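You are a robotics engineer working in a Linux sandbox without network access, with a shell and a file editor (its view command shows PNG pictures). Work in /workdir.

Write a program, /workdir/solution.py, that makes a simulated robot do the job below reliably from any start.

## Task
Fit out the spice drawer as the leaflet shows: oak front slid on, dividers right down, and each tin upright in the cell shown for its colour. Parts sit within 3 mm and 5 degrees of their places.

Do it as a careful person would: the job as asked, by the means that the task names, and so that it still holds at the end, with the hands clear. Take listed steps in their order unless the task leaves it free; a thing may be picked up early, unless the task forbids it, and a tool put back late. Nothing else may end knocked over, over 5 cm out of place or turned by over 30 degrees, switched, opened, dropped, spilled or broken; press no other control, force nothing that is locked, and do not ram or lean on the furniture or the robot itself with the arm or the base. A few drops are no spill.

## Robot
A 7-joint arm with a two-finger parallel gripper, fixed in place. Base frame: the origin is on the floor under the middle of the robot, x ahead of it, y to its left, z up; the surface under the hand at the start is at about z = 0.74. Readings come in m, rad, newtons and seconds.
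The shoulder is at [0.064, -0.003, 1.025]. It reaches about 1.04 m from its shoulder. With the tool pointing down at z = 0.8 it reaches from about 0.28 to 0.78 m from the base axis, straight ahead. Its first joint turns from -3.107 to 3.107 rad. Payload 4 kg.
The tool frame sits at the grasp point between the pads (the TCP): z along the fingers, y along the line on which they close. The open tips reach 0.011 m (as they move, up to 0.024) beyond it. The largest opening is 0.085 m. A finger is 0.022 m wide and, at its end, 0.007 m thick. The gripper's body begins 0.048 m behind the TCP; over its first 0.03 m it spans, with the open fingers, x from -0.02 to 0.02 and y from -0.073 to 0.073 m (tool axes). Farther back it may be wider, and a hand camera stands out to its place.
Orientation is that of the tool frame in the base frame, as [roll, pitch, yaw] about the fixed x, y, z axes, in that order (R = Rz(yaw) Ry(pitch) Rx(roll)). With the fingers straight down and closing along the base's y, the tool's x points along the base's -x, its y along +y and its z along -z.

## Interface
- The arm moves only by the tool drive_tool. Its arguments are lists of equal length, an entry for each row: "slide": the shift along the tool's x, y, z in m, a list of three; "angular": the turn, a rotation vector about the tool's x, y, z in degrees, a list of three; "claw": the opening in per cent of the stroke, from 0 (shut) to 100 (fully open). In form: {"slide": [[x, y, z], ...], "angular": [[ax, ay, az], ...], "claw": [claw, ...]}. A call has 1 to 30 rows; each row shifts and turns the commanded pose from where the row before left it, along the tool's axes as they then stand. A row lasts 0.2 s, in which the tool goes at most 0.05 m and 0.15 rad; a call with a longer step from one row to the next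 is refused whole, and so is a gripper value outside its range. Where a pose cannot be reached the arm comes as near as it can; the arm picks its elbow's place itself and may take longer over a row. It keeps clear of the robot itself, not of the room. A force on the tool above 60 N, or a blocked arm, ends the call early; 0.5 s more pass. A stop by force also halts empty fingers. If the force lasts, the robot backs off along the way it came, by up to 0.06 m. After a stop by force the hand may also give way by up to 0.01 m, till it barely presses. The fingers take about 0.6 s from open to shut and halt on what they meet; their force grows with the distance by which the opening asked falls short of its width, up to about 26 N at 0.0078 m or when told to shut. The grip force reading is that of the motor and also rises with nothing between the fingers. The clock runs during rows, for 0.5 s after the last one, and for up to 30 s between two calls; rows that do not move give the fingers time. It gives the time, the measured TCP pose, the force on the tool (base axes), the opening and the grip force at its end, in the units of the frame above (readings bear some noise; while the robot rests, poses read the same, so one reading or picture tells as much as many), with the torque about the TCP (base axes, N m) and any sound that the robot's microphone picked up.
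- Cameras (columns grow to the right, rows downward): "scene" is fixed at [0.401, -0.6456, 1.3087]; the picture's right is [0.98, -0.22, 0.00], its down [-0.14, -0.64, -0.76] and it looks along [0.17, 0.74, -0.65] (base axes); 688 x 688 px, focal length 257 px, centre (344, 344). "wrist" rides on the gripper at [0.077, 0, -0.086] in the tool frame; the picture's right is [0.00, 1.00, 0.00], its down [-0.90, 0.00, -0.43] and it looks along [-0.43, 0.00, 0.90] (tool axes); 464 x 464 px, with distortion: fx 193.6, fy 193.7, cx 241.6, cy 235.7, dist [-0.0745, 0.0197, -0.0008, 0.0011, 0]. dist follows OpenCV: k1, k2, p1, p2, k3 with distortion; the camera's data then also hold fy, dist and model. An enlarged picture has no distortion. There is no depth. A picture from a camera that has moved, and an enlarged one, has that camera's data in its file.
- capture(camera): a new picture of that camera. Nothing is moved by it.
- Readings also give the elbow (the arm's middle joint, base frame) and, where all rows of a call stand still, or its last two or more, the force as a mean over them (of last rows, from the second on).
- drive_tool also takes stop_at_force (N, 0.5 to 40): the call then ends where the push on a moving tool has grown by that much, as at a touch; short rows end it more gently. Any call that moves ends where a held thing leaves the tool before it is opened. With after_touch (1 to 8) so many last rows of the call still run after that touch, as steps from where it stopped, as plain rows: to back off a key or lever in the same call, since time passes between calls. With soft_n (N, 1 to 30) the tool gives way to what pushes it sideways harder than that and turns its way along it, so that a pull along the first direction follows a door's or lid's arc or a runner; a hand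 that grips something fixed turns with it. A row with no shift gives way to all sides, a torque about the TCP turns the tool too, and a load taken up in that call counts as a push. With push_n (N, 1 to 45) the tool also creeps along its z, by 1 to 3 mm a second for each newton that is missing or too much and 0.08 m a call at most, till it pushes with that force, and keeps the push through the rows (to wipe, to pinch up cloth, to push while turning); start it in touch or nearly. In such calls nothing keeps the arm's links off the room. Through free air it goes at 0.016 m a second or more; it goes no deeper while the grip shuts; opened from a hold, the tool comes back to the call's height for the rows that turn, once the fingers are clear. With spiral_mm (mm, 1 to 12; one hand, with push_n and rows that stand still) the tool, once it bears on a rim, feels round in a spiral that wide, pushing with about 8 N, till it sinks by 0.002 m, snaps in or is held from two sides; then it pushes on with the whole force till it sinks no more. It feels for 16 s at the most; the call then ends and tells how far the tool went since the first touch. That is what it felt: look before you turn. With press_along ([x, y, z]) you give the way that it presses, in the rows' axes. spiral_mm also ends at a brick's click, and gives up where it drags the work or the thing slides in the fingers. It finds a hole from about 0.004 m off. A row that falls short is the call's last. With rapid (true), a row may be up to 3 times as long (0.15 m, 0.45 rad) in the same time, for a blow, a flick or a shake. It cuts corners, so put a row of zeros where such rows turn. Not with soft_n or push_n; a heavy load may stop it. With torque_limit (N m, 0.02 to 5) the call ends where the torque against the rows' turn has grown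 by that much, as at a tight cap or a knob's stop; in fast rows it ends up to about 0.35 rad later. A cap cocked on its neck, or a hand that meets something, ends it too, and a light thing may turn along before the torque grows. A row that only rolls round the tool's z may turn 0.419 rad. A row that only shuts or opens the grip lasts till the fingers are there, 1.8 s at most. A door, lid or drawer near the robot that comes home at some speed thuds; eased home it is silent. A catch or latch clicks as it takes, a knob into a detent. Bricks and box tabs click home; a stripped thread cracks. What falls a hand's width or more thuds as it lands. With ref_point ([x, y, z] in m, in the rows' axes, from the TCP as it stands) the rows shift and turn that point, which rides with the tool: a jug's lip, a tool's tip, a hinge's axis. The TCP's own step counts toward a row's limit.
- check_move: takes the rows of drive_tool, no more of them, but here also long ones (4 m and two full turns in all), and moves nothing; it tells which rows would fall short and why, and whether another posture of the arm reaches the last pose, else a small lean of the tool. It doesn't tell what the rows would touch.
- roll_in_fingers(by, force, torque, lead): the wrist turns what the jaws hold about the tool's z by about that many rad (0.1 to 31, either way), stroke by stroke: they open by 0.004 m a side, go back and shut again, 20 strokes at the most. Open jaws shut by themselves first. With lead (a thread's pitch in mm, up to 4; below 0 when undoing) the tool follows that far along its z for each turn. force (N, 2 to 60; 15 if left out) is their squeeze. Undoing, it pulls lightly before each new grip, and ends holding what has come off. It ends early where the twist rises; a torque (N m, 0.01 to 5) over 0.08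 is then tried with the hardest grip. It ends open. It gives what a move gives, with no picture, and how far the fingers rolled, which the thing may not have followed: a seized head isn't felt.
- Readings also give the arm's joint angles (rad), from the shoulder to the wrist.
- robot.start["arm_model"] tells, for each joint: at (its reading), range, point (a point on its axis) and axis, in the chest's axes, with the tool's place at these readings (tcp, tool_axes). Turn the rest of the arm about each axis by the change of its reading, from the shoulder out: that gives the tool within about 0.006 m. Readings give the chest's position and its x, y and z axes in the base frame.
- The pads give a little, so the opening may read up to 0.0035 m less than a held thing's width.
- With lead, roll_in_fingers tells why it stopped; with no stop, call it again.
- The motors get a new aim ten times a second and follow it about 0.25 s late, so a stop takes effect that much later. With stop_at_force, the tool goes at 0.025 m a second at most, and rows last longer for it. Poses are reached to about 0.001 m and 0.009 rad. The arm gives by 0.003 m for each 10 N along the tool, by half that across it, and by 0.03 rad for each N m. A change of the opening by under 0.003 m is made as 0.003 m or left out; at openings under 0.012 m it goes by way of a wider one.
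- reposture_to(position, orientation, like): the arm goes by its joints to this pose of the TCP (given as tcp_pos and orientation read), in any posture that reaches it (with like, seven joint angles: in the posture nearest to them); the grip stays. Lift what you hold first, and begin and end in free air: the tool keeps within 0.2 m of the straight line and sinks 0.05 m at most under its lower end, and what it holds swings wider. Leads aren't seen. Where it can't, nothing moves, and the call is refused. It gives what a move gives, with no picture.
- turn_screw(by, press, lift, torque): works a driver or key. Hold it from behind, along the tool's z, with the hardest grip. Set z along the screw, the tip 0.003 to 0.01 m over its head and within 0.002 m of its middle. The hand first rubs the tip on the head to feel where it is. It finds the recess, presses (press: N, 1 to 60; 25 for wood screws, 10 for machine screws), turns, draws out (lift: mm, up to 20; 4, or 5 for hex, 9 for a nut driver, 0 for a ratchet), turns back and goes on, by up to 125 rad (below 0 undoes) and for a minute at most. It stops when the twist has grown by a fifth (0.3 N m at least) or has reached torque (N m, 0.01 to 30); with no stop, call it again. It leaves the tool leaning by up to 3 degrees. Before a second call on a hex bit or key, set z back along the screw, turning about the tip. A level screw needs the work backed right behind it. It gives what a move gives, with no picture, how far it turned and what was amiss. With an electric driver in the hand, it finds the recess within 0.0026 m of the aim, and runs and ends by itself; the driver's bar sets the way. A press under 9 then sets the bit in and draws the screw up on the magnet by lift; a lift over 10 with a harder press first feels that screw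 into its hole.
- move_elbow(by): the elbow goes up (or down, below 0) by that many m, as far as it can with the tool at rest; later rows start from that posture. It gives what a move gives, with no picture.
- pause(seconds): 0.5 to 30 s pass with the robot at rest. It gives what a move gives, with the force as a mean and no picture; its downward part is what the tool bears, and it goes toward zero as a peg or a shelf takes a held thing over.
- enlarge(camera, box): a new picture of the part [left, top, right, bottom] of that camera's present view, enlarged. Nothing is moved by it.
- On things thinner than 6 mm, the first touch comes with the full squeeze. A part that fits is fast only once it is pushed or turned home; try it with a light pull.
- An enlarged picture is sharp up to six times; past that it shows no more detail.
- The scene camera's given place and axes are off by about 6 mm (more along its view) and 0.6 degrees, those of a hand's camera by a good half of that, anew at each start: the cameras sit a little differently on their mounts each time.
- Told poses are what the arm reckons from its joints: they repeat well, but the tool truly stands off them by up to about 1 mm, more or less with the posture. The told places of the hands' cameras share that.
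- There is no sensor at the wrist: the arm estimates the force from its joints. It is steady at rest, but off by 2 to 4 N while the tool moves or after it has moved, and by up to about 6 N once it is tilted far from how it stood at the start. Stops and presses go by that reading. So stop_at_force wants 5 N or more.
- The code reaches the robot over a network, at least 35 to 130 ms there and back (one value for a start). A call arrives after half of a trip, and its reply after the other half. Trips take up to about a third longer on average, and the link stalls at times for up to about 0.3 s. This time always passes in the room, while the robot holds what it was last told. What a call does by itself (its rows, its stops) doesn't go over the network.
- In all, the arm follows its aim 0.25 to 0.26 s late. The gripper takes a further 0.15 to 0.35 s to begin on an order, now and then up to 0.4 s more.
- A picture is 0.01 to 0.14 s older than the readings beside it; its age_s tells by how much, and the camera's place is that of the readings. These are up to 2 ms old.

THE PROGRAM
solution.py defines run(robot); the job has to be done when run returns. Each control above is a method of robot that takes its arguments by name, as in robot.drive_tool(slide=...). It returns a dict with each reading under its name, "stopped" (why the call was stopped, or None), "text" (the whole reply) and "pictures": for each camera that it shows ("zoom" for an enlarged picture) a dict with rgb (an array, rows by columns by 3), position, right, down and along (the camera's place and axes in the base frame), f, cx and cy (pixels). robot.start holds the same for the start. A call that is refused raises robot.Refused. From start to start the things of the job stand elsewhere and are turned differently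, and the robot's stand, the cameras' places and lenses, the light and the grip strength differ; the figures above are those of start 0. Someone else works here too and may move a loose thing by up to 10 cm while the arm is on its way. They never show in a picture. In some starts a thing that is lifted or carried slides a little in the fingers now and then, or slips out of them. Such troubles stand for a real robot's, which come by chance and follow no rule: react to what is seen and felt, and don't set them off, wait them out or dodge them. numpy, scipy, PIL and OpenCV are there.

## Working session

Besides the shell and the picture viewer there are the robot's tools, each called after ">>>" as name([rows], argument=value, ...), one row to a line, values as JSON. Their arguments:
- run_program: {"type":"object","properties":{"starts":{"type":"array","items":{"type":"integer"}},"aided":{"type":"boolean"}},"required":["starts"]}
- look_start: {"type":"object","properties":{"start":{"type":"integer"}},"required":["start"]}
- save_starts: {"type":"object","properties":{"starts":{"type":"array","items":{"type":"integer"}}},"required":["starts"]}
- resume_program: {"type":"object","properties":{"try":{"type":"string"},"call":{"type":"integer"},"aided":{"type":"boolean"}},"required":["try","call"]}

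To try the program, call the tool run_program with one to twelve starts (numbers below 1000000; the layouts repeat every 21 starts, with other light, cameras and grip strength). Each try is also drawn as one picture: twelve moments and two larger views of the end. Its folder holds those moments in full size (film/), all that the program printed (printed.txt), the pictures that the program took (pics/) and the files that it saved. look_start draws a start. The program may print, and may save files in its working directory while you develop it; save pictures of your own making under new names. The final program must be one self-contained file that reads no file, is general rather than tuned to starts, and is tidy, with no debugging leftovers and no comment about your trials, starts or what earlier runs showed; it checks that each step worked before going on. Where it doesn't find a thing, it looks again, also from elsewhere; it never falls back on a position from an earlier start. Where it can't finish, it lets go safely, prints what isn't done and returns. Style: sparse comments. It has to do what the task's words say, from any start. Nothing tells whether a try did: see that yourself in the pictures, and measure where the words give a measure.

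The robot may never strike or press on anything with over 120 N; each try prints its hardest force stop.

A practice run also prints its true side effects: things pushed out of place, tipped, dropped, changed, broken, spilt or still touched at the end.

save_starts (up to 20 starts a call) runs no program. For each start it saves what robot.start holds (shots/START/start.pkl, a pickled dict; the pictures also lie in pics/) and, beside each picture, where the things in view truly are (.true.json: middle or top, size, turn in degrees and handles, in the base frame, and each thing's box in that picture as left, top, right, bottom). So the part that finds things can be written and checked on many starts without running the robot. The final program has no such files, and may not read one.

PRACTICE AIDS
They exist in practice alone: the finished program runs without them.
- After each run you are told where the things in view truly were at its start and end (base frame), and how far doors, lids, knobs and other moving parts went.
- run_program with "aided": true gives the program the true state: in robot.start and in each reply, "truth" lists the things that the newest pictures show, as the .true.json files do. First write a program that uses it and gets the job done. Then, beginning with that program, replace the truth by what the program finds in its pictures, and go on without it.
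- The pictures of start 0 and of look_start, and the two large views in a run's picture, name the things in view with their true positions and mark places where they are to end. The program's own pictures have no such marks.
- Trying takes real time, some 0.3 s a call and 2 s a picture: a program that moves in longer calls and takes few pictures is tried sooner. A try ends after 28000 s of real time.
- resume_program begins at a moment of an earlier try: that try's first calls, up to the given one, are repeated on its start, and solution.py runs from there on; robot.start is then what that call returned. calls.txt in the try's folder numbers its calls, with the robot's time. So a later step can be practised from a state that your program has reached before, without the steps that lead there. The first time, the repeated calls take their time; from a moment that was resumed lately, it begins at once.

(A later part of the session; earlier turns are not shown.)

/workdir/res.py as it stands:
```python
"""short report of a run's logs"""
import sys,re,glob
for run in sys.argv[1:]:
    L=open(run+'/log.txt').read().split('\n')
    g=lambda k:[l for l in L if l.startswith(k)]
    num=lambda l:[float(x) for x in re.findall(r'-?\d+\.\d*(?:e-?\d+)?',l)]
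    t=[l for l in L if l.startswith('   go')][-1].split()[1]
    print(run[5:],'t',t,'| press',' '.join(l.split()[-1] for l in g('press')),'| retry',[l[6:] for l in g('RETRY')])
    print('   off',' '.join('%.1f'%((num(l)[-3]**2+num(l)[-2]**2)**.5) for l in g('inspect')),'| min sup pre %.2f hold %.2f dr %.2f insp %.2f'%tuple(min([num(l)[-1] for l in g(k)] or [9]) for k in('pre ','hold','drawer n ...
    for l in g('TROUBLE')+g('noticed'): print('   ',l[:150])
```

>>> run_program(starts=[88,89,90,91,92,93,94,95,96,107])

```text
start 88: the program ran to its end; ended at 928 s after 491 calls; force stops 0; side effects: none; picture: runs/038_start88/film.png
truly, at the start (base frame, m): oak drawer front middle [0.739, -0.37, 0.786], turned -16.0 degrees; long divider middle [0.768, -0.081, 0.767], turned -91.0 degrees; short divider middle [0.691, -0.156, 0.767], turned -91.0 degrees; short divider middle [0.693, -0.004, 0.767], turned -91.0 degrees; short divider middle [0.729, -0.157, 0.767], turned -91.0 degrees; short divider middle [0.731, -0.005, 0.767], turned -91.0 degrees; cinnamon tin middle [0.687, 0.218, 0.782], turned -113.0 degrees; paprika tin middle [0.571, 0.102, 0.782], turned -134.0 degrees; turmeric tin middle [0.494, -0.435, 0.782], turned 55.0 degrees; thyme tin middle [0.753, 0.119, 0.782], turned -48.0 degrees; cloves tin middle [0.601, 0.215, 0.782], turned -58.0 degrees; ginger tin middle [0.631, -0.339, 0.782], turned -132.0 degrees; poppy seeds tin middle [0.767, 0.205, 0.782], turned -15.0 degrees; mace tin middle [0.667, 0.129, 0.782], turned -70.0 degrees; nutmeg tin middle [0.595, -0.436, 0.782], turned -50.0 degrees; juniper tin middle [0.504, -0.352, 0.782], turned -145.0 degrees
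truly, at the end (base frame, m): oak drawer front middle [0.568, -0.274, 0.787], turned -90.0 degrees; long divider middle [0.567, -0.107, 0.769], turned 90.0 degrees; short divider middle [0.568, -0.136, 0.769], turned -180.0 degrees; short divider middle [0.567, -0.017, 0.769], turned -180.0 degrees; short divider middle [0.567, -0.077, 0.769], turned -180.0 degrees; short divider middle [0.568, -0.197, 0.769], turned -180.0 degrees; cinnamon tin middle [0.596, 0.013, 0.789], turned -87.0 degrees; paprika tin middle [0.598, -0.046, 0.789], turned 125.0 degrees; turmeric tin middle [0.598, -0.106, 0.789], turned 177.0 degrees; thyme tin middle [0.598, -0.166, 0.789], turned -103.0 degrees; cloves tin middle [0.598, -0.227, 0.789], turned -124.0 degrees; ginger tin middle [0.536, 0.013, 0.789], turned -25.0 degrees; poppy seeds tin middle [0.538, -0.046, 0.789], turned -76.0 degrees; mace tin middle [0.538, -0.107, 0.789], turned -127.0 degrees; nutmeg tin middle [0.538, -0.167, 0.789], turned -54.0 degrees; juniper tin middle [0.538, -0.227, 0.789], turned -151.0 degrees
turmeric tin: the tin slipped out of the fingers
turmeric tin: the tin slipped out of the fingers
The drawer is fitted out.

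start 89: the program ran to its end; ended at 656 s after 373 calls; force stops 0; side effects: none; picture: runs/038_start89/film.png
truly, at the start (base frame, m): oak drawer front middle [0.757, -0.377, 0.786], turned -4.0 degrees; long divider middle [0.774, -0.068, 0.767], turned -79.0 degrees; short divider middle [0.715, -0.157, 0.767], turned -79.0 degrees; short divider middle [0.685, -0.008, 0.767], turned -79.0 degrees; short divider middle [0.752, -0.15, 0.767], turned -79.0 degrees; short divider middle [0.722, -0.001, 0.767], turned -79.0 degrees; cinnamon tin middle [0.634, 0.244, 0.782], turned -95.0 degrees; paprika tin middle [0.395, 0.049, 0.782], turned -102.0 degrees; turmeric tin middle [0.491, -0.484, 0.782], turned -70.0 degrees; thyme tin middle [0.743, 0.135, 0.782], turned -82.0 degrees; cloves tin middle [0.564, 0.212, 0.782], turned -87.0 degrees; ginger tin middle [0.687, -0.316, 0.782], turned -126.0 degrees; poppy seeds tin middle [0.713, 0.226, 0.782], turned -77.0 degrees; mace tin middle [0.632, 0.127, 0.782], turned -87.0 degrees; nutmeg tin middle [0.694, -0.397, 0.782], turned -82.0 degrees; juniper tin middle [0.491, -0.405, 0.782], turned -87.0 degrees
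truly, at the end (base frame, m): oak drawer front middle [0.569, -0.276, 0.787], turned -90.0 degrees; long divider middle [0.568, -0.109, 0.769], turned 90.0 degrees; short divider middle [0.568, -0.139, 0.769], turned 180.0 degrees; short divider middle [0.568, -0.079, 0.769], turned -180.0 degrees; short divider middle [0.568, -0.199, 0.769], turned -180.0 degrees; short divider middle [0.568, -0.019, 0.769], turned -180.0 degrees; cinnamon tin middle [0.598, 0.011, 0.789], turned -74.0 degrees; paprika tin middle [0.598, -0.049, 0.789], turned -155.0 degrees; turmeric tin middle [0.598, -0.108, 0.789], turned -66.0 degrees; thyme tin middle [0.599, -0.17, 0.789], turned -138.0 degrees; cloves tin middle [0.598, -0.229, 0.789], turned -155.0 degrees; ginger tin middle [0.537, 0.011, 0.789], turned -54.0 degrees; poppy seeds tin middle [0.537, -0.049, 0.789], turned -141.0 degrees; mace tin middle [0.538, -0.109, 0.789], turned -145.0 degrees; nutmeg tin middle [0.538, -0.17, 0.789], turned -95.0 degrees; juniper tin middle [0.537, -0.23, 0.789], turned -89.0 degrees
The drawer is fitted out.

start 90: the program ran to its end; ended at 685 s after 378 calls; force stops 0; side effects: none; picture: runs/038_start90/film.png
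truly, at the start (base frame, m): oak drawer front middle [0.795, -0.246, 0.786], turned -3.0 degrees; long divider middle [0.764, 0.026, 0.767], turned -79.0 degrees; short divider middle [0.704, -0.063, 0.767], turned -79.0 degrees; short divider middle [0.675, 0.086, 0.767], turned -79.0 degrees; short divider middle [0.742, -0.055, 0.767], turned -79.0 degrees; short divider middle [0.712, 0.094, 0.767], turned -79.0 degrees; cinnamon tin middle [0.614, 0.319, 0.782], turned -120.0 degrees; paprika tin middle [0.561, 0.218, 0.782], turned -96.0 degrees; turmeric tin middle [0.421, -0.277, 0.782], turned -130.0 degrees; thyme tin middle [0.722, 0.225, 0.782], turned -70.0 degrees; cloves tin middle [0.422, 0.247, 0.782], turned -65.0 degrees; ginger tin middle [0.615, -0.23, 0.782], turned -133.0 degrees; poppy seeds tin middle [0.713, 0.325, 0.782], turned -132.0 degrees; mace tin middle [0.637, 0.222, 0.782], turned -105.0 degrees; nutmeg tin middle [0.556, -0.365, 0.782], turned -49.0 degrees; juniper tin middle [0.397, -0.164, 0.782], turned 106.0 degrees
truly, at the end (base frame, m): oak drawer front middle [0.568, -0.171, 0.787], turned -90.0 degrees; long divider middle [0.568, -0.003, 0.769], turned 90.0 degrees; short divider middle [0.568, -0.034, 0.769], turned 180.0 degrees; short divider middle [0.568, -0.093, 0.769], turned 180.0 degrees; short divider middle [0.568, 0.026, 0.769], turned 180.0 degrees; short divider middle [0.568, 0.087, 0.769], turned 180.0 degrees; cinnamon tin middle [0.597, 0.118, 0.789], turned -106.0 degrees; paprika tin middle [0.598, 0.057, 0.789], turned -74.0 degrees; turmeric tin middle [0.598, -0.003, 0.789], turned -138.0 degrees; thyme tin middle [0.598, -0.064, 0.789], turned -134.0 degrees; cloves tin middle [0.598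, -0.124, 0.789], turned -144.0 degrees; ginger tin middle [0.538, 0.117, 0.789], turned -21.0 degrees; poppy seeds tin middle [0.538, 0.057, 0.789], turned -114.0 degrees; mace tin middle [0.538, -0.004, 0.789], turned -171.0 degrees; nutmeg tin middle [0.537, -0.063, 0.789], turned -58.0 degrees; juniper tin middle [0.539, -0.123, 0.789], turned 88.0 degrees
The drawer is fitted out.

start 91: the program ran to its end; ended at 698 s after 391 calls; force stops 0; side effects: none; picture: runs/038_start91/film.png
truly, at the start (base frame, m): oak drawer front middle [0.698, -0.365, 0.786], turned 13.0 degrees; long divider middle [0.793, -0.048, 0.767], turned -91.0 degrees; short divider middle [0.716, -0.122, 0.767], turned -91.0 degrees; short divider middle [0.719, 0.03, 0.767], turned -91.0 degrees; short divider middle [0.754, -0.123, 0.767], turned -91.0 degrees; short divider middle [0.757, 0.029, 0.767], turned -91.0 degrees; cinnamon tin middle [0.614, 0.286, 0.782], turned -131.0 degrees; paprika tin middle [0.52, 0.169, 0.782], turned -74.0 degrees; turmeric tin middle [0.43, -0.26, 0.782], turned -96.0 degrees; thyme tin middle [0.708, 0.159, 0.782], turned -66.0 degrees; cloves tin middle [0.431, 0.187, 0.782], turned 85.0 degrees; ginger tin middle [0.628, -0.302, 0.782], turned -100.0 degrees; poppy seeds tin middle [0.71, 0.257, 0.782], turned -122.0 degrees; mace tin middle [0.62, 0.165, 0.782], turned -84.0 degrees; nutmeg tin middle [0.484, -0.418, 0.782], turned 26.0 degrees; juniper tin middle [0.506, -0.302, 0.782], turned -27.0 degrees
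truly, at the end (base frame, m): oak drawer front middle [0.571, -0.224, 0.787], turned -90.0 degrees; long divider middle [0.571, -0.057, 0.769], turned 90.0 degrees; short divider middle [0.571, -0.147, 0.769], turned 180.0 degrees; short divider middle [0.571, -0.087, 0.769], turned 180.0 degrees; short divider middle [0.572, 0.033, 0.769], turned 180.0 degrees; short divider middle [0.571, -0.027, 0.769], turned 180.0 degrees; cinnamon tin middle [0.603, 0.063, 0.789], turned -114.0 degrees; paprika tin middle [0.601, 0.004, 0.789], turned -51.0 degrees; turmeric tin middle [0.602, -0.058, 0.789], turned -106.0 degrees; thyme tin middle [0.602, -0.118, 0.789], turned -125.0 degrees; cloves tin middle [0.602, -0.177, 0.789], turned 13.0 degrees; ginger tin middle [0.541, 0.063, 0.789], turned -27.0 degrees; poppy seeds tin middle [0.541, 0.003, 0.789], turned -99.0 degrees; mace tin middle [0.542, -0.058, 0.789], turned -146.0 degrees; nutmeg tin middle [0.541, -0.117, 0.789], turned 25.0 degrees; juniper tin middle [0.541, -0.178, 0.789], turned -38.0 degrees
cinnamon tin: a tin has been moved
The drawer is fitted out.

start 92: the program ran to its end; ended at 1508 s after 678 calls; force stops 0; side effects: none; picture: runs/038_start92/film.png
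truly, at the start (base frame, m): oak drawer front middle [0.705, -0.363, 0.786], turned -11.0 degrees; long divider middle [0.751, -0.069, 0.767], turned -91.0 degrees; short divider middle [0.674, -0.144, 0.767], turned -91.0 degrees; short divider middle [0.676, 0.008, 0.767], turned -91.0 degrees; short divider middle [0.712, -0.145, 0.767], turned -91.0 degrees; short divider middle [0.714, 0.007, 0.767], turned -91.0 degrees; cinnamon tin middle [0.507, 0.109, 0.782], turned -135.0 degrees; paprika tin middle [0.442, 0.016, 0.782], turned -68.0 degrees; turmeric tin middle [0.433, -0.444, 0.782], turned -73.0 degrees; thyme tin middle [0.743, 0.127, 0.782], turned -99.0 degrees; cloves tin middle [0.486, 0.195, 0.782], turned -24.0 degrees; ginger tin middle [0.615, -0.37, 0.782], turned -104.0 degrees; poppy seeds tin middle [0.705, 0.223, 0.782], turned -118.0 degrees; mace tin middle [0.624, 0.106, 0.782], turned -77.0 degrees; nutmeg tin middle [0.537, -0.418, 0.782], turned -70.0 degrees; juniper tin middle [0.461, -0.316, 0.782], turned -88.0 degrees
truly, at the end (base frame, m): oak drawer front middle [0.569, -0.273, 0.787], turned -90.0 degrees; long divider middle [0.57, -0.106, 0.769], turned 90.0 degrees; short divider middle [0.569, -0.196, 0.769], turned 180.0 degrees; short divider middle [0.569, -0.136, 0.769], turned 180.0 degrees; short divider middle [0.57, -0.016, 0.769], turned 180.0 degrees; short divider middle [0.57, -0.076, 0.769], turned 180.0 degrees; cinnamon tin middle [0.601, 0.014, 0.789], turned -124.0 degrees; paprika tin middle [0.601, -0.047, 0.789], turned -116.0 degrees; turmeric tin middle [0.6, -0.106, 0.789], turned -72.0 degrees; thyme tin middle [0.6, -0.167, 0.789], turned -155.0 degrees; cloves tin middle [0.599,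 -0.225, 0.789], turned -91.0 degrees; ginger tin middle [0.54, 0.015, 0.789], turned -26.0 degrees; poppy seeds tin middle [0.54, -0.045, 0.789], turned 178.0 degrees; mace tin middle [0.539, -0.106, 0.789], turned -163.0 degrees; nutmeg tin middle [0.538, -0.165, 0.789], turned -73.0 degrees; juniper tin middle [0.539, -0.225, 0.789], turned -143.0 degrees
oak front: the oak front slipped out of the fingers
oak front: the oak front does not stand yet
cinnamon tin: the tin is no longer where it was
The drawer is fitted out.

start 93: the program ran to its end; ended at 654 s after 367 calls; force stops 0; side effects: none; picture: runs/038_start93/film.png
truly, at the start (base frame, m): oak drawer front middle [0.729, -0.35, 0.786], turned -20.0 degrees; long divider middle [0.75, -0.034, 0.767], turned -91.0 degrees; short divider middle [0.673, -0.109, 0.767], turned -91.0 degrees; short divider middle [0.676, 0.043, 0.767], turned -91.0 degrees; short divider middle [0.711, -0.11, 0.767], turned -91.0 degrees; short divider middle [0.714, 0.042, 0.767], turned -91.0 degrees; cinnamon tin middle [0.622, 0.288, 0.782], turned -140.0 degrees; paprika tin middle [0.52, 0.169, 0.782], turned -78.0 degrees; turmeric tin middle [0.42, -0.336, 0.782], turned -106.0 degrees; thyme tin middle [0.714, 0.177, 0.782], turned -92.0 degrees; cloves tin middle [0.461, 0.287, 0.782], turned -58.0 degrees; ginger tin middle [0.635, -0.313, 0.782], turned -176.0 degrees; poppy seeds tin middle [0.723, 0.289, 0.782], turned -113.0 degrees; mace tin middle [0.62, 0.181, 0.782], turned -116.0 degrees; nutmeg tin middle [0.604, -0.428, 0.782], turned 25.0 degrees; juniper tin middle [0.547, -0.329, 0.782], turned -53.0 degrees
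truly, at the end (base frame, m): oak drawer front middle [0.565, -0.228, 0.787], turned -90.0 degrees; long divider middle [0.565, -0.061, 0.769], turned 90.0 degrees; short divider middle [0.564, -0.031, 0.769], turned -180.0 degrees; short divider middle [0.565, -0.151, 0.769], turned -180.0 degrees; short divider middle [0.565, 0.029, 0.769], turned -180.0 degrees; short divider middle [0.565, -0.091, 0.769], turned 180.0 degrees; cinnamon tin middle [0.593, 0.059, 0.789], turned -126.0 degrees; paprika tin middle [0.594, -0.001, 0.789], turned -143.0 degrees; turmeric tin middle [0.594, -0.061, 0.789], turned -108.0 degrees; thyme tin middle [0.595, -0.12, 0.789], turned -152.0 degrees; cloves tin middle [0.595, -0.181, 0.789], turned -138.0 degrees; ginger tin middle [0.535, 0.058, 0.789], turned -102.0 degrees; poppy seeds tin middle [0.535, -0.001, 0.789], turned 179.0 degrees; mace tin middle [0.534, -0.06, 0.789], turned -179.0 degrees; nutmeg tin middle [0.534, -0.121, 0.789], turned 18.0 degrees; juniper tin middle [0.535, -0.181, 0.789], turned -64.0 degrees
The drawer is fitted out.

start 94: the program ran to its end; ended at 638 s after 368 calls; force stops 0; side effects: none; picture: runs/038_start94/film.png
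truly, at the start (base frame, m): oak drawer front middle [0.711, -0.399, 0.786], turned -7.0 degrees; long divider middle [0.746, -0.053, 0.767], turned -89.0 degrees; short divider middle [0.67, -0.13, 0.767], turned -89.0 degrees; short divider middle [0.669, 0.022, 0.767], turned -89.0 degrees; short divider middle [0.708, -0.129, 0.767], turned -89.0 degrees; short divider middle [0.707, 0.023, 0.767], turned -89.0 degrees; cinnamon tin middle [0.603, 0.206, 0.782], turned -89.0 degrees; paprika tin middle [0.425, 0.091, 0.782], turned -92.0 degrees; turmeric tin middle [0.513, -0.486, 0.782], turned -43.0 degrees; thyme tin middle [0.688, 0.135, 0.782], turned -73.0 degrees; cloves tin middle [0.431, 0.202, 0.782], turned -33.0 degrees; ginger tin middle [0.624, -0.356, 0.782], turned -40.0 degrees; poppy seeds tin middle [0.794, 0.201, 0.782], turned -141.0 degrees; mace tin middle [0.609, 0.102, 0.782], turned -81.0 degrees; nutmeg tin middle [0.539, -0.39, 0.782], turned -86.0 degrees; juniper tin middle [0.435, -0.365, 0.782], turned -53.0 degrees
truly, at the end (base frame, m): oak drawer front middle [0.568, -0.279, 0.787], turned -90.0 degrees; long divider middle [0.568, -0.112, 0.769], turned 90.0 degrees; short divider middle [0.568, -0.202, 0.769], turned 180.0 degrees; short divider middle [0.568, -0.142, 0.769], turned -180.0 degrees; short divider middle [0.568, -0.022, 0.769], turned 180.0 degrees; short divider middle [0.568, -0.082, 0.769], turned -180.0 degrees; cinnamon tin middle [0.598, 0.007, 0.789], turned -65.0 degrees; paprika tin middle [0.597, -0.053, 0.789], turned -151.0 degrees; turmeric tin middle [0.598, -0.113, 0.789], turned -41.0 degrees; thyme tin middle [0.598, -0.172, 0.789], turned -130.0 degrees; cloves tin middle [0.597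, -0.232, 0.789], turned -107.0 degrees; ginger tin middle [0.538, 0.009, 0.789], turned 37.0 degrees; poppy seeds tin middle [0.537, -0.053, 0.789], turned 159.0 degrees; mace tin middle [0.536, -0.111, 0.789], turned -122.0 degrees; nutmeg tin middle [0.537, -0.172, 0.789], turned -91.0 degrees; juniper tin middle [0.538, -0.232, 0.789], turned -54.0 degrees
The drawer is fitted out.

start 95: the program ran to its end; ended at 814 s after 464 calls; force stops 0; side effects: none; picture: runs/038_start95/film.png
truly, at the start (base frame, m): oak drawer front middle [0.736, -0.18, 0.786], turned -29.0 degrees; long divider middle [0.755, 0.119, 0.767], turned -93.0 degrees; short divider middle [0.675, 0.047, 0.767], turned -93.0 degrees; short divider middle [0.683, 0.199, 0.767], turned -93.0 degrees; short divider middle [0.713, 0.045, 0.767], turned -93.0 degrees; short divider middle [0.721, 0.197, 0.767], turned -93.0 degrees; cinnamon tin middle [0.628, 0.447, 0.782], turned -123.0 degrees; paprika tin middle [0.434, 0.32, 0.782], turned -112.0 degrees; turmeric tin middle [0.466, -0.254, 0.782], turned -113.0 degrees; thyme tin middle [0.718, 0.318, 0.782], turned -45.0 degrees; cloves tin middle [0.512, 0.412, 0.782], turned -22.0 degrees; ginger tin middle [0.634, -0.135, 0.782], turned -137.0 degrees; poppy seeds tin middle [0.715, 0.453, 0.782], turned -136.0 degrees; mace tin middle [0.612, 0.287, 0.782], turned -91.0 degrees; nutmeg tin middle [0.588, -0.226, 0.782], turned -47.0 degrees; juniper tin middle [0.435, -0.033, 0.782], turned -20.0 degrees
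truly, at the end (base frame, m): oak drawer front middle [0.568, -0.078, 0.787], turned -90.0 degrees; long divider middle [0.568, 0.089, 0.769], turned -90.0 degrees; short divider middle [0.568, 0.179, 0.769], turned 180.0 degrees; short divider middle [0.568, 0.059, 0.769], turned 180.0 degrees; short divider middle [0.568, 0.119, 0.769], turned 180.0 degrees; short divider middle [0.568, -0.001, 0.769], turned 180.0 degrees; cinnamon tin middle [0.598, 0.209, 0.789], turned -116.0 degrees; paprika tin middle [0.598, 0.148, 0.789], turned -108.0 degrees; turmeric tin middle [0.598, 0.089, 0.789], turned -36.0 degrees; thyme tin middle [0.599, 0.031, 0.789], turned -20.0 degrees; cloves tin middle [0.596, -0.032, 0.789], turned -110.0 degrees; ginger tin middle [0.537, 0.208, 0.789], turned -33.0 degrees; poppy seeds tin middle [0.537, 0.149, 0.789], turned -126.0 degrees; mace tin middle [0.538, 0.089, 0.789], turned -85.0 degrees; nutmeg tin middle [0.537, 0.029, 0.789], turned -37.0 degrees; juniper tin middle [0.537, -0.031, 0.789], turned -60.0 degrees
mace tin: the tin is no longer where it was
nutmeg tin: the tin slipped out of the fingers
The drawer is fitted out.

start 96: the program ran to its end; ended at 687 s after 387 calls; force stops 0; side effects: none; picture: runs/038_start96/film.png
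truly, at the start (base frame, m): oak drawer front middle [0.704, -0.427, 0.786], turned -3.0 degrees; long divider middle [0.779, -0.141, 0.767], turned -83.0 degrees; short divider middle [0.713, -0.225, 0.767], turned -83.0 degrees; short divider middle [0.695, -0.074, 0.767], turned -83.0 degrees; short divider middle [0.751, -0.221, 0.767], turned -83.0 degrees; short divider middle [0.732, -0.07, 0.767], turned -83.0 degrees; cinnamon tin middle [0.488, 0.058, 0.782], turned -96.0 degrees; paprika tin middle [0.425, -0.026, 0.782], turned -81.0 degrees; turmeric tin middle [0.517, -0.543, 0.782], turned -107.0 degrees; thyme tin middle [0.686, 0.069, 0.782], turned -65.0 degrees; cloves tin middle [0.599, 0.18, 0.782], turned -89.0 degrees; ginger tin middle [0.641, -0.369, 0.782], turned -170.0 degrees; poppy seeds tin middle [0.753, 0.145, 0.782], turned 99.0 degrees; mace tin middle [0.608, 0.085, 0.782], turned -90.0 degrees; nutmeg tin middle [0.572, -0.451, 0.782], turned -69.0 degrees; juniper tin middle [0.463, -0.417, 0.782], turned -54.0 degrees
truly, at the end (base frame, m): oak drawer front middle [0.571, -0.323, 0.787], turned -91.0 degrees; long divider middle [0.573, -0.156, 0.769], turned 89.0 degrees; short divider middle [0.573, -0.185, 0.769], turned 179.0 degrees; short divider middle [0.574, -0.066, 0.769], turned 179.0 degrees; short divider middle [0.572, -0.245, 0.769], turned 179.0 degrees; short divider middle [0.573, -0.126, 0.769], turned 179.0 degrees; cinnamon tin middle [0.606, -0.035, 0.789], turned -150.0 degrees; paprika tin middle [0.605, -0.095, 0.789], turned -123.0 degrees; turmeric tin middle [0.604, -0.156, 0.789], turned -103.0 degrees; thyme tin middle [0.603, -0.216, 0.789], turned -116.0 degrees; cloves tin middle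 [0.602, -0.276, 0.789], turned -153.0 degrees; ginger tin middle [0.545, -0.035, 0.789], turned -153.0 degrees; poppy seeds tin middle [0.544, -0.093, 0.789], turned 42.0 degrees; mace tin middle [0.543, -0.155, 0.789], turned -145.0 degrees; nutmeg tin middle [0.542, -0.214, 0.789], turned -73.0 degrees; juniper tin middle [0.542, -0.274, 0.789], turned -53.0 degrees
The drawer is fitted out.

start 107: the program ran to its end; ended at 853 s after 329 calls; force stops 0; side effects: none; picture: runs/038_start107/film.png
truly, at the start (base frame, m): oak drawer front middle [0.775, -0.306, 0.786], turned 9.0 degrees; long divider middle [0.788, -0.021, 0.767], turned -90.0 degrees; short divider middle [0.712, -0.097, 0.767], turned -90.0 degrees; short divider middle [0.712, 0.055, 0.767], turned -90.0 degrees; short divider middle [0.75, -0.097, 0.767], turned -90.0 degrees; short divider middle [0.75, 0.055, 0.767], turned -90.0 degrees; cinnamon tin middle [0.649, 0.264, 0.782], turned 63.0 degrees; paprika tin middle [0.508, 0.16, 0.782], turned -129.0 degrees; turmeric tin middle [0.479, -0.436, 0.782], turned -60.0 degrees; thyme tin middle [0.728, 0.168, 0.782], turned -81.0 degrees; cloves tin middle [0.419, 0.277, 0.782], turned -52.0 degrees; ginger tin middle [0.664, -0.307, 0.782], turned -153.0 degrees; poppy seeds tin middle [0.745, 0.242, 0.782], turned -81.0 degrees; mace tin middle [0.609, 0.178, 0.782], turned -102.0 degrees; nutmeg tin middle [0.539, -0.304, 0.782], turned -74.0 degrees; juniper tin middle [0.45, -0.283, 0.782], turned -80.0 degrees
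truly, at the end (base frame, m): oak drawer front middle [0.558, -0.224, 0.787], turned -91.0 degrees; long divider middle [0.56, -0.057, 0.769], turned 89.0 degrees; short divider middle [0.672, -0.097, 0.743], turned -90.0 degrees; short divider middle [0.561, 0.033, 0.769], turned 179.0 degrees; short divider middle [0.559, -0.087, 0.769], turned 179.0 degrees; short divider middle [0.56, -0.027, 0.769], turned 179.0 degrees; cinnamon tin middle [0.649, 0.264, 0.782], turned 63.0 degrees; paprika tin middle [0.508, 0.16, 0.782], turned -129.0 degrees; turmeric tin middle [0.479, -0.436, 0.782], turned -60.0 degrees; thyme tin middle [0.728, 0.168, 0.782], turned -81.0 degrees; cloves tin middle [0.419, 0.277, 0.782], turned -52.0 degrees; ginger tin middle [0.664, -0.307, 0.782], turned -153.0 degrees; poppy seeds tin middle [0.745, 0.242, 0.782], turned -81.0 degrees; mace tin middle [0.609, 0.178, 0.782], turned -102.0 degrees; nutmeg tin middle [0.539, -0.304, 0.782], turned -74.0 degrees; juniper tin middle [0.45, -0.283, 0.782], turned -80.0 degrees
short divider 4: the short divider slipped out of the fingers
short divider 4: something is in the way of the short divider
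short divider 4: something is in the way of the short divider
short divider 4: something is in the way of the short divider
short divider 4: something is in the way of the short divider
short divider 4: something is in the way of the short divider
Not done: short divider 4, cinnamon tin, paprika tin, turmeric tin, thyme tin, cloves tin, ginger tin, poppy seed tin, mace tin, nutmeg tin, juniper tin
```

```bash
cd /workdir; python3 res.py runs/038_* | cut -c1-200; n=$(grep -n TROUBLE runs/038_start107/log.txt | head -1 | cut -d: -f1); sed -n "$((n-8)),\$p" runs/038_start107/log.txt | grep -v '   shot\|== \|part tin\|find ' | grep -A3 -B1 '^grasp\|^near\|TROUBLE\|part short' | cut -c1-250 | head -70
```

```text
038_start107 t 853.0 | press -0.1 0.1 0.3 -0.3 0.3 | retry []
   off 0.6 0.7 0.1 0.5 0.3 | min sup pre 0.53 hold 0.24 dr 0.58 insp 0.36 margin 0 closer 4
    TROUBLE 314.6 the short divider slipped out of the fingers
    TROUBLE 409.1 something is in the way of the short divider
    TROUBLE 515.8 something is in the way of the short divider
    TROUBLE 614.9 something is in the way of the short divider
    TROUBLE 740.7 something is in the way of the short divider
    TROUBLE 845.9 something is in the way of the short divider
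038_start88 t 927.9 | press -0.3 0.1 0.0 0.0 0.2 -0.1 | retry []
   off 0.8 1.8 0.5 0.3 0.4 0.1 0.7 0.6 0.2 0.1 0.3 0.9 1.0 1.1 0.5 0.5 0.9 0.6 0.3 0.7 0.1 1.1 0.9 1.1 0.2 0.5 | min sup pre 0.28 hold 0.20 dr 0.56 insp 0.44 margin 5.7 closer 6
    TROUBLE 414.0 the tin slipped out of the fingers
    TROUBLE 529.0 the tin slipped out of the fingers
038_start89 t 655.7 | press -0.4 -0.1 -0.3 -0.1 -0.3 -0.3 | retry []
   off 0.4 0.4 0.4 0.2 0.2 0.4 0.7 0.4 0.7 0.5 0.2 0.3 0.3 0.6 0.7 0.3 0.3 0.4 0.8 0.7 0.3 0.1 0.8 0.4 0.2 0.5 | min sup pre 0.36 hold 0.42 dr 0.36 insp 0.39 margin 8.8 closer 1
038_start90 t 685.0 | press -0.2 -0.1 0.2 0.1 0.4 0.0 | retry ['oak front']
   off 0.8 0.8 0.8 0.1 0.4 0.3 1.5 0.7 0.3 0.2 0.5 0.7 0.5 1.0 0.2 1.3 1.5 0.5 0.0 0.3 0.3 0.5 0.2 0.9 0.2 1.3 | min sup pre 0.53 hold 0.36 dr 0.45 insp 0.44 margin 7.0 closer 0
038_start91 t 697.6 | press -0.2 -0.1 0.1 0.1 -0.1 -0.3 | retry []
   off 0.7 0.6 0.7 0.7 0.1 0.9 1.1 0.9 0.3 0.9 1.1 0.1 0.3 1.0 0.4 0.6 1.1 0.9 0.5 1.0 0.5 0.6 0.1 0.8 0.5 0.6 | min sup pre 0.60 hold 0.44 dr 0.47 insp 0.44 margin 8.4 closer 0
    TROUBLE 354.2 a tin has been moved
    noticed [0.5474 0.2519 0.8249] 0.4739132387884481
038_start92 t 1507.9 | press -0.6 -0.5 -0.4 -1.0 -0.6 -0.6 | retry []
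   off 1.4 2.0 1.0 0.1 0.3 0.2 0.4 0.8 0.4 2.1 1.0 1.4 0.4 1.9 1.0 0.5 0.6 0.9 0.5 0.8 0.6 1.5 1.5 0.3 1.1 1.0 0.6 0.4 | min sup pre 0.10 hold 0.33 dr 0.36 insp 0.38 margin 6.8 closer 15
    TROUBLE 109.1 the oak front slipped out of the fingers
    TROUBLE 562.0 the oak front does not stand yet
    TROUBLE 1135.0 the tin is no longer where it was
038_start93 t 653.8 | press -0.4 -0.2 -0.1 -0.4 -0.1 -0.2 | retry []
   off 0.7 0.5 1.4 0.7 0.4 0.5 1.1 1.2 0.3 0.8 1.0 1.1 0.7 0.3 0.4 0.8 1.0 1.0 0.1 0.6 0.9 1.6 0.6 0.3 0.5 0.5 | min sup pre 0.47 hold 0.31 dr 0.41 insp 0.40 margin 5.5 closer 0
038_start94 t 637.9 | press 0.8 0.9 1.1 1.0 1.0 1.1 | retry []
   off 1.1 1.1 0.8 0.1 0.4 0.2 1.0 1.3 1.0 1.0 0.6 0.8 0.9 1.1 0.4 0.2 1.1 1.4 0.8 0.1 0.8 0.8 0.8 1.1 0.5 0.2 | min sup pre 0.51 hold 0.45 dr 0.42 insp 0.33 margin 7.8 closer 0
038_start95 t 813.6 | press -0.1 0.0 0.1 0.2 0.1 -0.1 | retry []
   off 0.2 0.9 0.1 0.2 0.2 0.4 1.0 1.1 0.3 1.5 1.0 0.7 0.2 0.7 0.1 0.2 1.0 0.9 0.5 1.8 0.9 0.8 0.1 0.8 0.3 0.5 | min sup pre 0.12 hold 0.13 dr 0.30 insp 0.35 margin 6.5 closer 1
    TROUBLE 531.6 the tin is no longer where it was
    TROUBLE 604.8 the tin slipped out of the fingers
038_start96 t 686.9 | press 0.0 0.3 0.2 0.3 0.4 0.5 | retry []
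   off 0.1 0.3 1.0 1.2 0.9 0.6 1.2 0.7 0.3 0.2 0.2 1.0 1.8 1.8 1.3 0.3 0.6 0.8 1.3 0.9 0.3 0.2 0.2 1.0 1.5 0.2 0.6 0.8 | min sup pre 0.45 hold 0.15 dr 0.41 insp 0.46 margin 11.6 closer 1
grasp short divider 0.0 [ 0.7117 -0.0965  0.7932] yaw 90 lean [ 0.  0. -0.] 0.006 0.022 pad [0.    0.    3.921]
   go 304.7 [ 0.7117 -0.0964  0.873 ] miss [ 0.66  -0.173 -0.019] [-0.202 -0.113  0.055] F [ 0.5 -0.9  0.9] w 0.0223 el 1.25 q [-0.   1.   0.4  0.8 -0.4  1.4  1.9]  
   go 308.5 [ 0.7117 -0.0965  0.7931] miss [ 0.171  0.781 -0.714] [-0.201 -0.     0.062] F [ 0.3 -0.3  0.6] w 0.0223 el 1.22 q [ 0.   1.1  0.4  0.9 -0.4  1.2  1.9]  
   go 309.2 [ 0.7118 -0.0963  0.7938] miss [0.238 0.724 0.129] [-0.161 -0.115  0.049] F [ 0.2 -0.5  0.3] w 0.0223 el 1.22 q [ 0.   1.1  0.4  0.9 -0.4  1.2  1.9]  
--
   go 314.6 [ 0.7118 -0.0962  0.8976] miss [-0.101 -0.424  0.174] [0.095 0.133 0.041] F [-0.3  1.1 -0.7] w 0.0 el 1.25 q [-0.   1.   0.4  0.8 -0.4  1.4  1.9]  stopped in row 5: the held thing left the tool; the commanded pose is now the measured one
TROUBLE 314.6 the short divider slipped out of the fingers
   go 316.6 [ 0.7117 -0.0966  0.8978] miss [ 0.1 -0.1  0.2] [0. 0. 0.] F [-0.3  0.8 -0.4] w 0.0139 el 1.25 q [-0.   1.   0.4  0.8 -0.4  1.4  1.9]  
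   go 317.7 [ 0.7117 -0.0966  0.9344] miss [-0.015 -0.227 -0.   ] [-0.115 -0.     0.   ] F [ 0.3 -0.9 -0.3] w 0.0139 el 1.26 q [-0.   1.   0.4  0.7 -0.4  1.5  1.9]  
   go 319.7 [ 0.7117 -0.0968  0.9344] miss [ 0.   0.  -0.3] [ 0.115  0.    -0.   ] F [ 0.2 -0.8 -0.3] w 0.0853 el 1.26 q [-0.   1.   0.4  0.7 -0.4  1.5  1.9]  
--
drawer far [ 0.5662 -0.057   0.7981] 0.59
near short divider [ 0.672  -0.0965  0.7423] 90 89 support 0.42 square 0.42 0.71
  final 0.42
   go 373.8 [ 0.6609 -0.1166  0.8836] miss [-0.287 -0.479 -0.797] [-0.094  0.115  0.387] F [-0.9 -1.6  0.7] w 0.0853 el 1.30 q [-0.2  0.9 -0.1  1.1  0.1  1.2 -1.9]  
   go 378.2 [ 0.6946 -0.0998  0.8836] miss [ 0.079 -0.55  -0.391] [-0.036 -0.     0.094] F [1.2 0.3 0.3] w 0.0853 el 1.26 q [-0.3  1.  -0.5  0.9  0.4  1.3 -0.2]  
   go 381.8 [ 0.6673 -0.0739  0.8836] miss [-0.726 -1.403 -0.841] [ 0.091 -0.17  -0.087] F [-1.2  0.8 -0.7] w 0.0853 el 1.26 q [-0.5  1.  -0.9  1.1  0.7  1.4  1.5]  
near short divider [ 0.6719 -0.0964  0.7429] -90 91 support 0.55 square 0.54 0.74
  final 0.57
  part short divider [ 0.6499 -0.0965  0.743 ] -89.8 90 
grasp short divider 26.04 [ 0.6729 -0.1114  0.7632] yaw -90 lean [-0.009  3.     0.   ] 0.044 0.049999999999999996 pad [ 15.     19.208 -22.   ]
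   go 404.3 [ 0.6761 -0.1114  0.8734] miss [-0.216 -0.63  -0.318] [-0.182  0.172  0.073] F [-1.1 -0.4  0.1] w 0.0505 el 1.27 q [-0.2  1.  -0.2  0.9  0.1  1.3 -1.5]  
   go 409.1 [ 0.6729 -0.1115  0.7632] miss [ 0.497 -0.032 17.307] [ 0.212  0.233 -0.039] F [-0.8 -1.6  2.1] w 0.0505 el 1.24 q [-0.2  1.  -0.2  1.   0.2  1.1 -1.5]  stopped in row 4: the force on the tool changed by as much as was asked; the commande
TROUBLE 409.1 something is in the way of the short divider
   go 411.2 [ 0.6734 -0.1115  0.7805] miss [ 0.6 -0.3 -0.6] [-0.229 -0.235  0.103] F [-0.6 -0.6  0.6] w 0.0639 el 1.24 q [-0.2  1.1 -0.2  1.   0.2  1.1 -1.5]  
   go 413.0 [ 0.6734 -0.1115  0.8734] miss [ 0.587 -1.272 -0.41 ] [-0.286 -0.229 -0.012] F [-1.  -1.6 -0.3] w 0.0645 el 1.27 q [-0.2  0.9 -0.2  0.9  0.1  1.3 -1.5]  
   go 414.3 [ 0.674  -0.1128  0.8734] miss [-0.021 -0.    -0.499] [-0. -0.  0.] F [-1.  -1.7 -0.3] w 0.0853 el 1.27 q [-0.2  0.9 -0.2  0.9  0.1  1.3 -1.5]  
--
drawer [ 0.5595 -0.0571  0.798 ] -90.64528623682315 [0.7, 0.69, 0.62, 0.57] cal [-1.121  2.291  2.553] [-0.211  0.268 -0.097]
near short divider [ 0.6717 -0.0968  0.7425] -90 88 support 0.57 square 0.52 0.7
  final 0.54
   go 487.7 [ 0.6606 -0.1168  0.8836] miss [ 0.098 -0.766 -0.346] [-0.031  0.173 -0.144] F [ 0.3 -1.  -0.2] w 0.0853 el 1.30 q [-0.2  0.9  0.1  1.1 -0.1  1.2 -1.8]  
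   go 491.3 [ 0.6943 -0.1001  0.8836] miss [-0.13  -0.626  0.305] [-0.039  0.005  0.076] F [-1.9 -1.8  1.2] w 0.0853 el 1.27 q [-0.3  1.  -0.3  0.9  0.3  1.3 -0.1]  
   go 495.7 [ 0.6671 -0.0741  0.8836] miss [ 0.519 -0.211  0.065] [-0.095 -0.001  0.068] F [-2.1 -1.4  0.1] w 0.0853 el 1.27 q [-0.4  1.  -0.7  1.1  0.6  1.3  1.5]  
near short divider [ 0.6718 -0.0965  0.7426] -90 90 support 0.56 square 0.55 0.81
  final 0.59
  part short divider [ 0.6498 -0.0966  0.743 ] -89.8 90 
grasp short divider 20.55 [ 0.6731 -0.1486  0.7654] yaw 88 lean [37.507  2.676 -0.   ] 0.044 0.049999999999999996 pad [ 52.128  21.419 -22.   ]
   go 510.7 [ 0.6758 -0.1852  0.8757] miss [-0.074  0.355 -0.368] [ 0.174 -0.1   -0.048] F [ 0.9 -0.5 -0.2] w 0.0505 el 1.11 q [-0.6  1.4 -0.9  0.3  0.3  1.8  1.9]  
   go 515.8 [ 0.6731 -0.1486  0.7654] miss [  1.401 -13.756  18.764] [-0.183 -0.327 -0.219] F [ 0.5 -1.6 -0.4] w 0.0505 el 1.08 q [-0.6  1.5 -0.9  0.4  0.3  1.7  1.9]  stopped in row 4: the force on the tool changed by as much as was asked; the comma
TROUBLE 515.8 something is in the way of the short divider
   go 517.7 [ 0.6745 -0.1624  0.7842] miss [ 0.  -0.2  0. ] [-0.115  0.    -0.   ] F [ 0.5 -2.3 -1.1] w 0.0645 el 1.08 q [-0.6  1.5 -0.9  0.4  0.3  1.7  1.9]  
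   go 519.5 [ 0.6745 -0.1624  0.8757] miss [-0.743 -0.791 -0.062] [-0.115  0.    -0.   ] F [ 1.  -0.9 -0.5] w 0.0645 el 1.12 q [-0.6  1.4 -0.9  0.3  0.2  1.8  1.8]  
   go 520.8 [ 0.6738 -0.1632  0.8757] miss [-0.006  0.181 -0.54 ] [-0.  0. -0.] F [ 1.2 -1.  -0.3] w 0.0853 el 1.12 q [-0.6  1.4 -0.9  0.3  0.2  1.8  1.8]  
--
drawer far [ 0.5593 -0.0568  0.7982] 0.58
near short divider [ 0.6714 -0.0965  0.7432] -90 88 support 0.57 square 0.55 0.69
  final 0.57
   go 576.5 [ 0.6605 -0.1166  0.8836] miss [ 0.721  0.727 -0.204] [ 0.208 -0.004  0.203] F [-2.1 -0.1 -1. ] w 0.0853 el 1.30 q [-0.2  0.9 -0.1  1.1  0.1  1.2 -1.9]  
   go 580.8 [ 0.6942 -0.0999  0.8836] miss [ 0.183 -0.095 -0.082] [-0.033 -0.113 -0.029] F [-1.   0.8  0.8] w 0.0853 el 1.26 q [-0.3  1.  -0.5  0.9  0.4  1.4 -0.2]  
   go 584.4 [ 0.6669 -0.0739  0.8836] miss [-0.033 -0.394 -0.576] [-0.031 -0.114 -0.101] F [-1.  -2.2  0.4] w 0.0853 el 1.26 q [-0.5  1.  -0.9  1.1  0.7  1.4  1.5]  
near short divider [ 0.672  -0.0966  0.7426] -90 90 support 0.56 square 0.55 0.8
  final 0.58
  part short divider [ 0.65   -0.0966  0.743 ] -89.8 90 
grasp short divider 21.49 [ 0.673  -0.0887  0.7654] yaw -92 lean [37.506  2.689 -0.   ] 0.044 0.049999999999999996 pad [ -7.872  21.419 -22.   ]
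   go 609.8 [ 0.6757 -0.1252  0.8757] miss [ 0.512 -0.411 -0.008] [ 0.073  0.267 -0.143] F [ 0.7 -1.   0.1] w 0.0505 el 1.17 q [-0.6  1.2 -0.4  0.5 -0.2  1.7 -1.2]  
   go 614.9 [ 0.6731 -0.0887  0.7655] miss [  0.733 -13.382  18.334] [-0.453 -0.145 -0.035] F [-1.  -0.4  1.2] w 0.0505 el 1.13 q [-0.6  1.3 -0.4  0.7 -0.2  1.5 -1.2]  stopped in row 4: the force on the tool changed by as much as was asked; the comma
TROUBLE 614.9 something is in the way of the short divider
   go 616.9 [ 0.6738 -0.1021  0.7838] miss [ 0.  -0.1  0.1] [ 0.15  -0.003  0.045] F [-0.7  0.1 -0.5] w 0.0645 el 1.13 q [-0.6  1.3 -0.4  0.7 -0.2  1.5 -1.2]  
   go 618.6 [ 0.6738 -0.1021  0.8758] miss [-0.56  -0.392 -0.487] [0.344 0.057 0.004] F [ 0.6 -2.6 -0.1] w 0.0645 el 1.18 q [-0.6  1.2 -0.4  0.6 -0.2  1.6 -1.3]  
   go 620.0 [ 0.6732 -0.1024  0.8757] miss [-0.122 -0.055 -0.62 ] [-0.057 -0.057 -0.004] F [ 0.6 -2.6  0.1] w 0.0853 el 1.18 q [-0.6  1.2 -0.5  0.6 -0.2  1.6 -1.3]  
--
closer short divider [0.78   0.0546 0.7893] 0.0 0.15
near short divider [ 0.6717 -0.0966  0.7423] 90 88 support 0.56 square 0.54 0.67
  final 0.57
   go 707.3 [ 0.6674 -0.1048  0.8836] miss [ 0.232  0.151 -0.426] [-0.011 -0.271  0.078] F [ 0.7  1.1 -0.6] w 0.0853 el 1.30 q [-0.2  0.9  0.   1.  -0.   1.2 -1.6]  
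   go 708.3 [ 0.6606 -0.1166  0.8836] miss [-0.007  0.428 -0.464] [ 0.025  0.004 -0.016] F [-1.8 -0.4 -0.9] w 0.0853 el 1.30 q [-0.2  0.9  0.1  1.1 -0.1  1.2 -1.8]  
--
   go 715.5 [ 0.6671 -0.0739  0.8836] miss [-0.408 -0.563  0.203] [-0.21   0.116 -0.318] F [ 0.6 -1.6  0.9] w 0.0853 el 1.27 q [-0.4  1.  -0.7  1.1  0.6  1.3  1.5]  
near short divider [ 0.672  -0.0967  0.7427] 90 90 support 0.55 square 0.55 0.79
```

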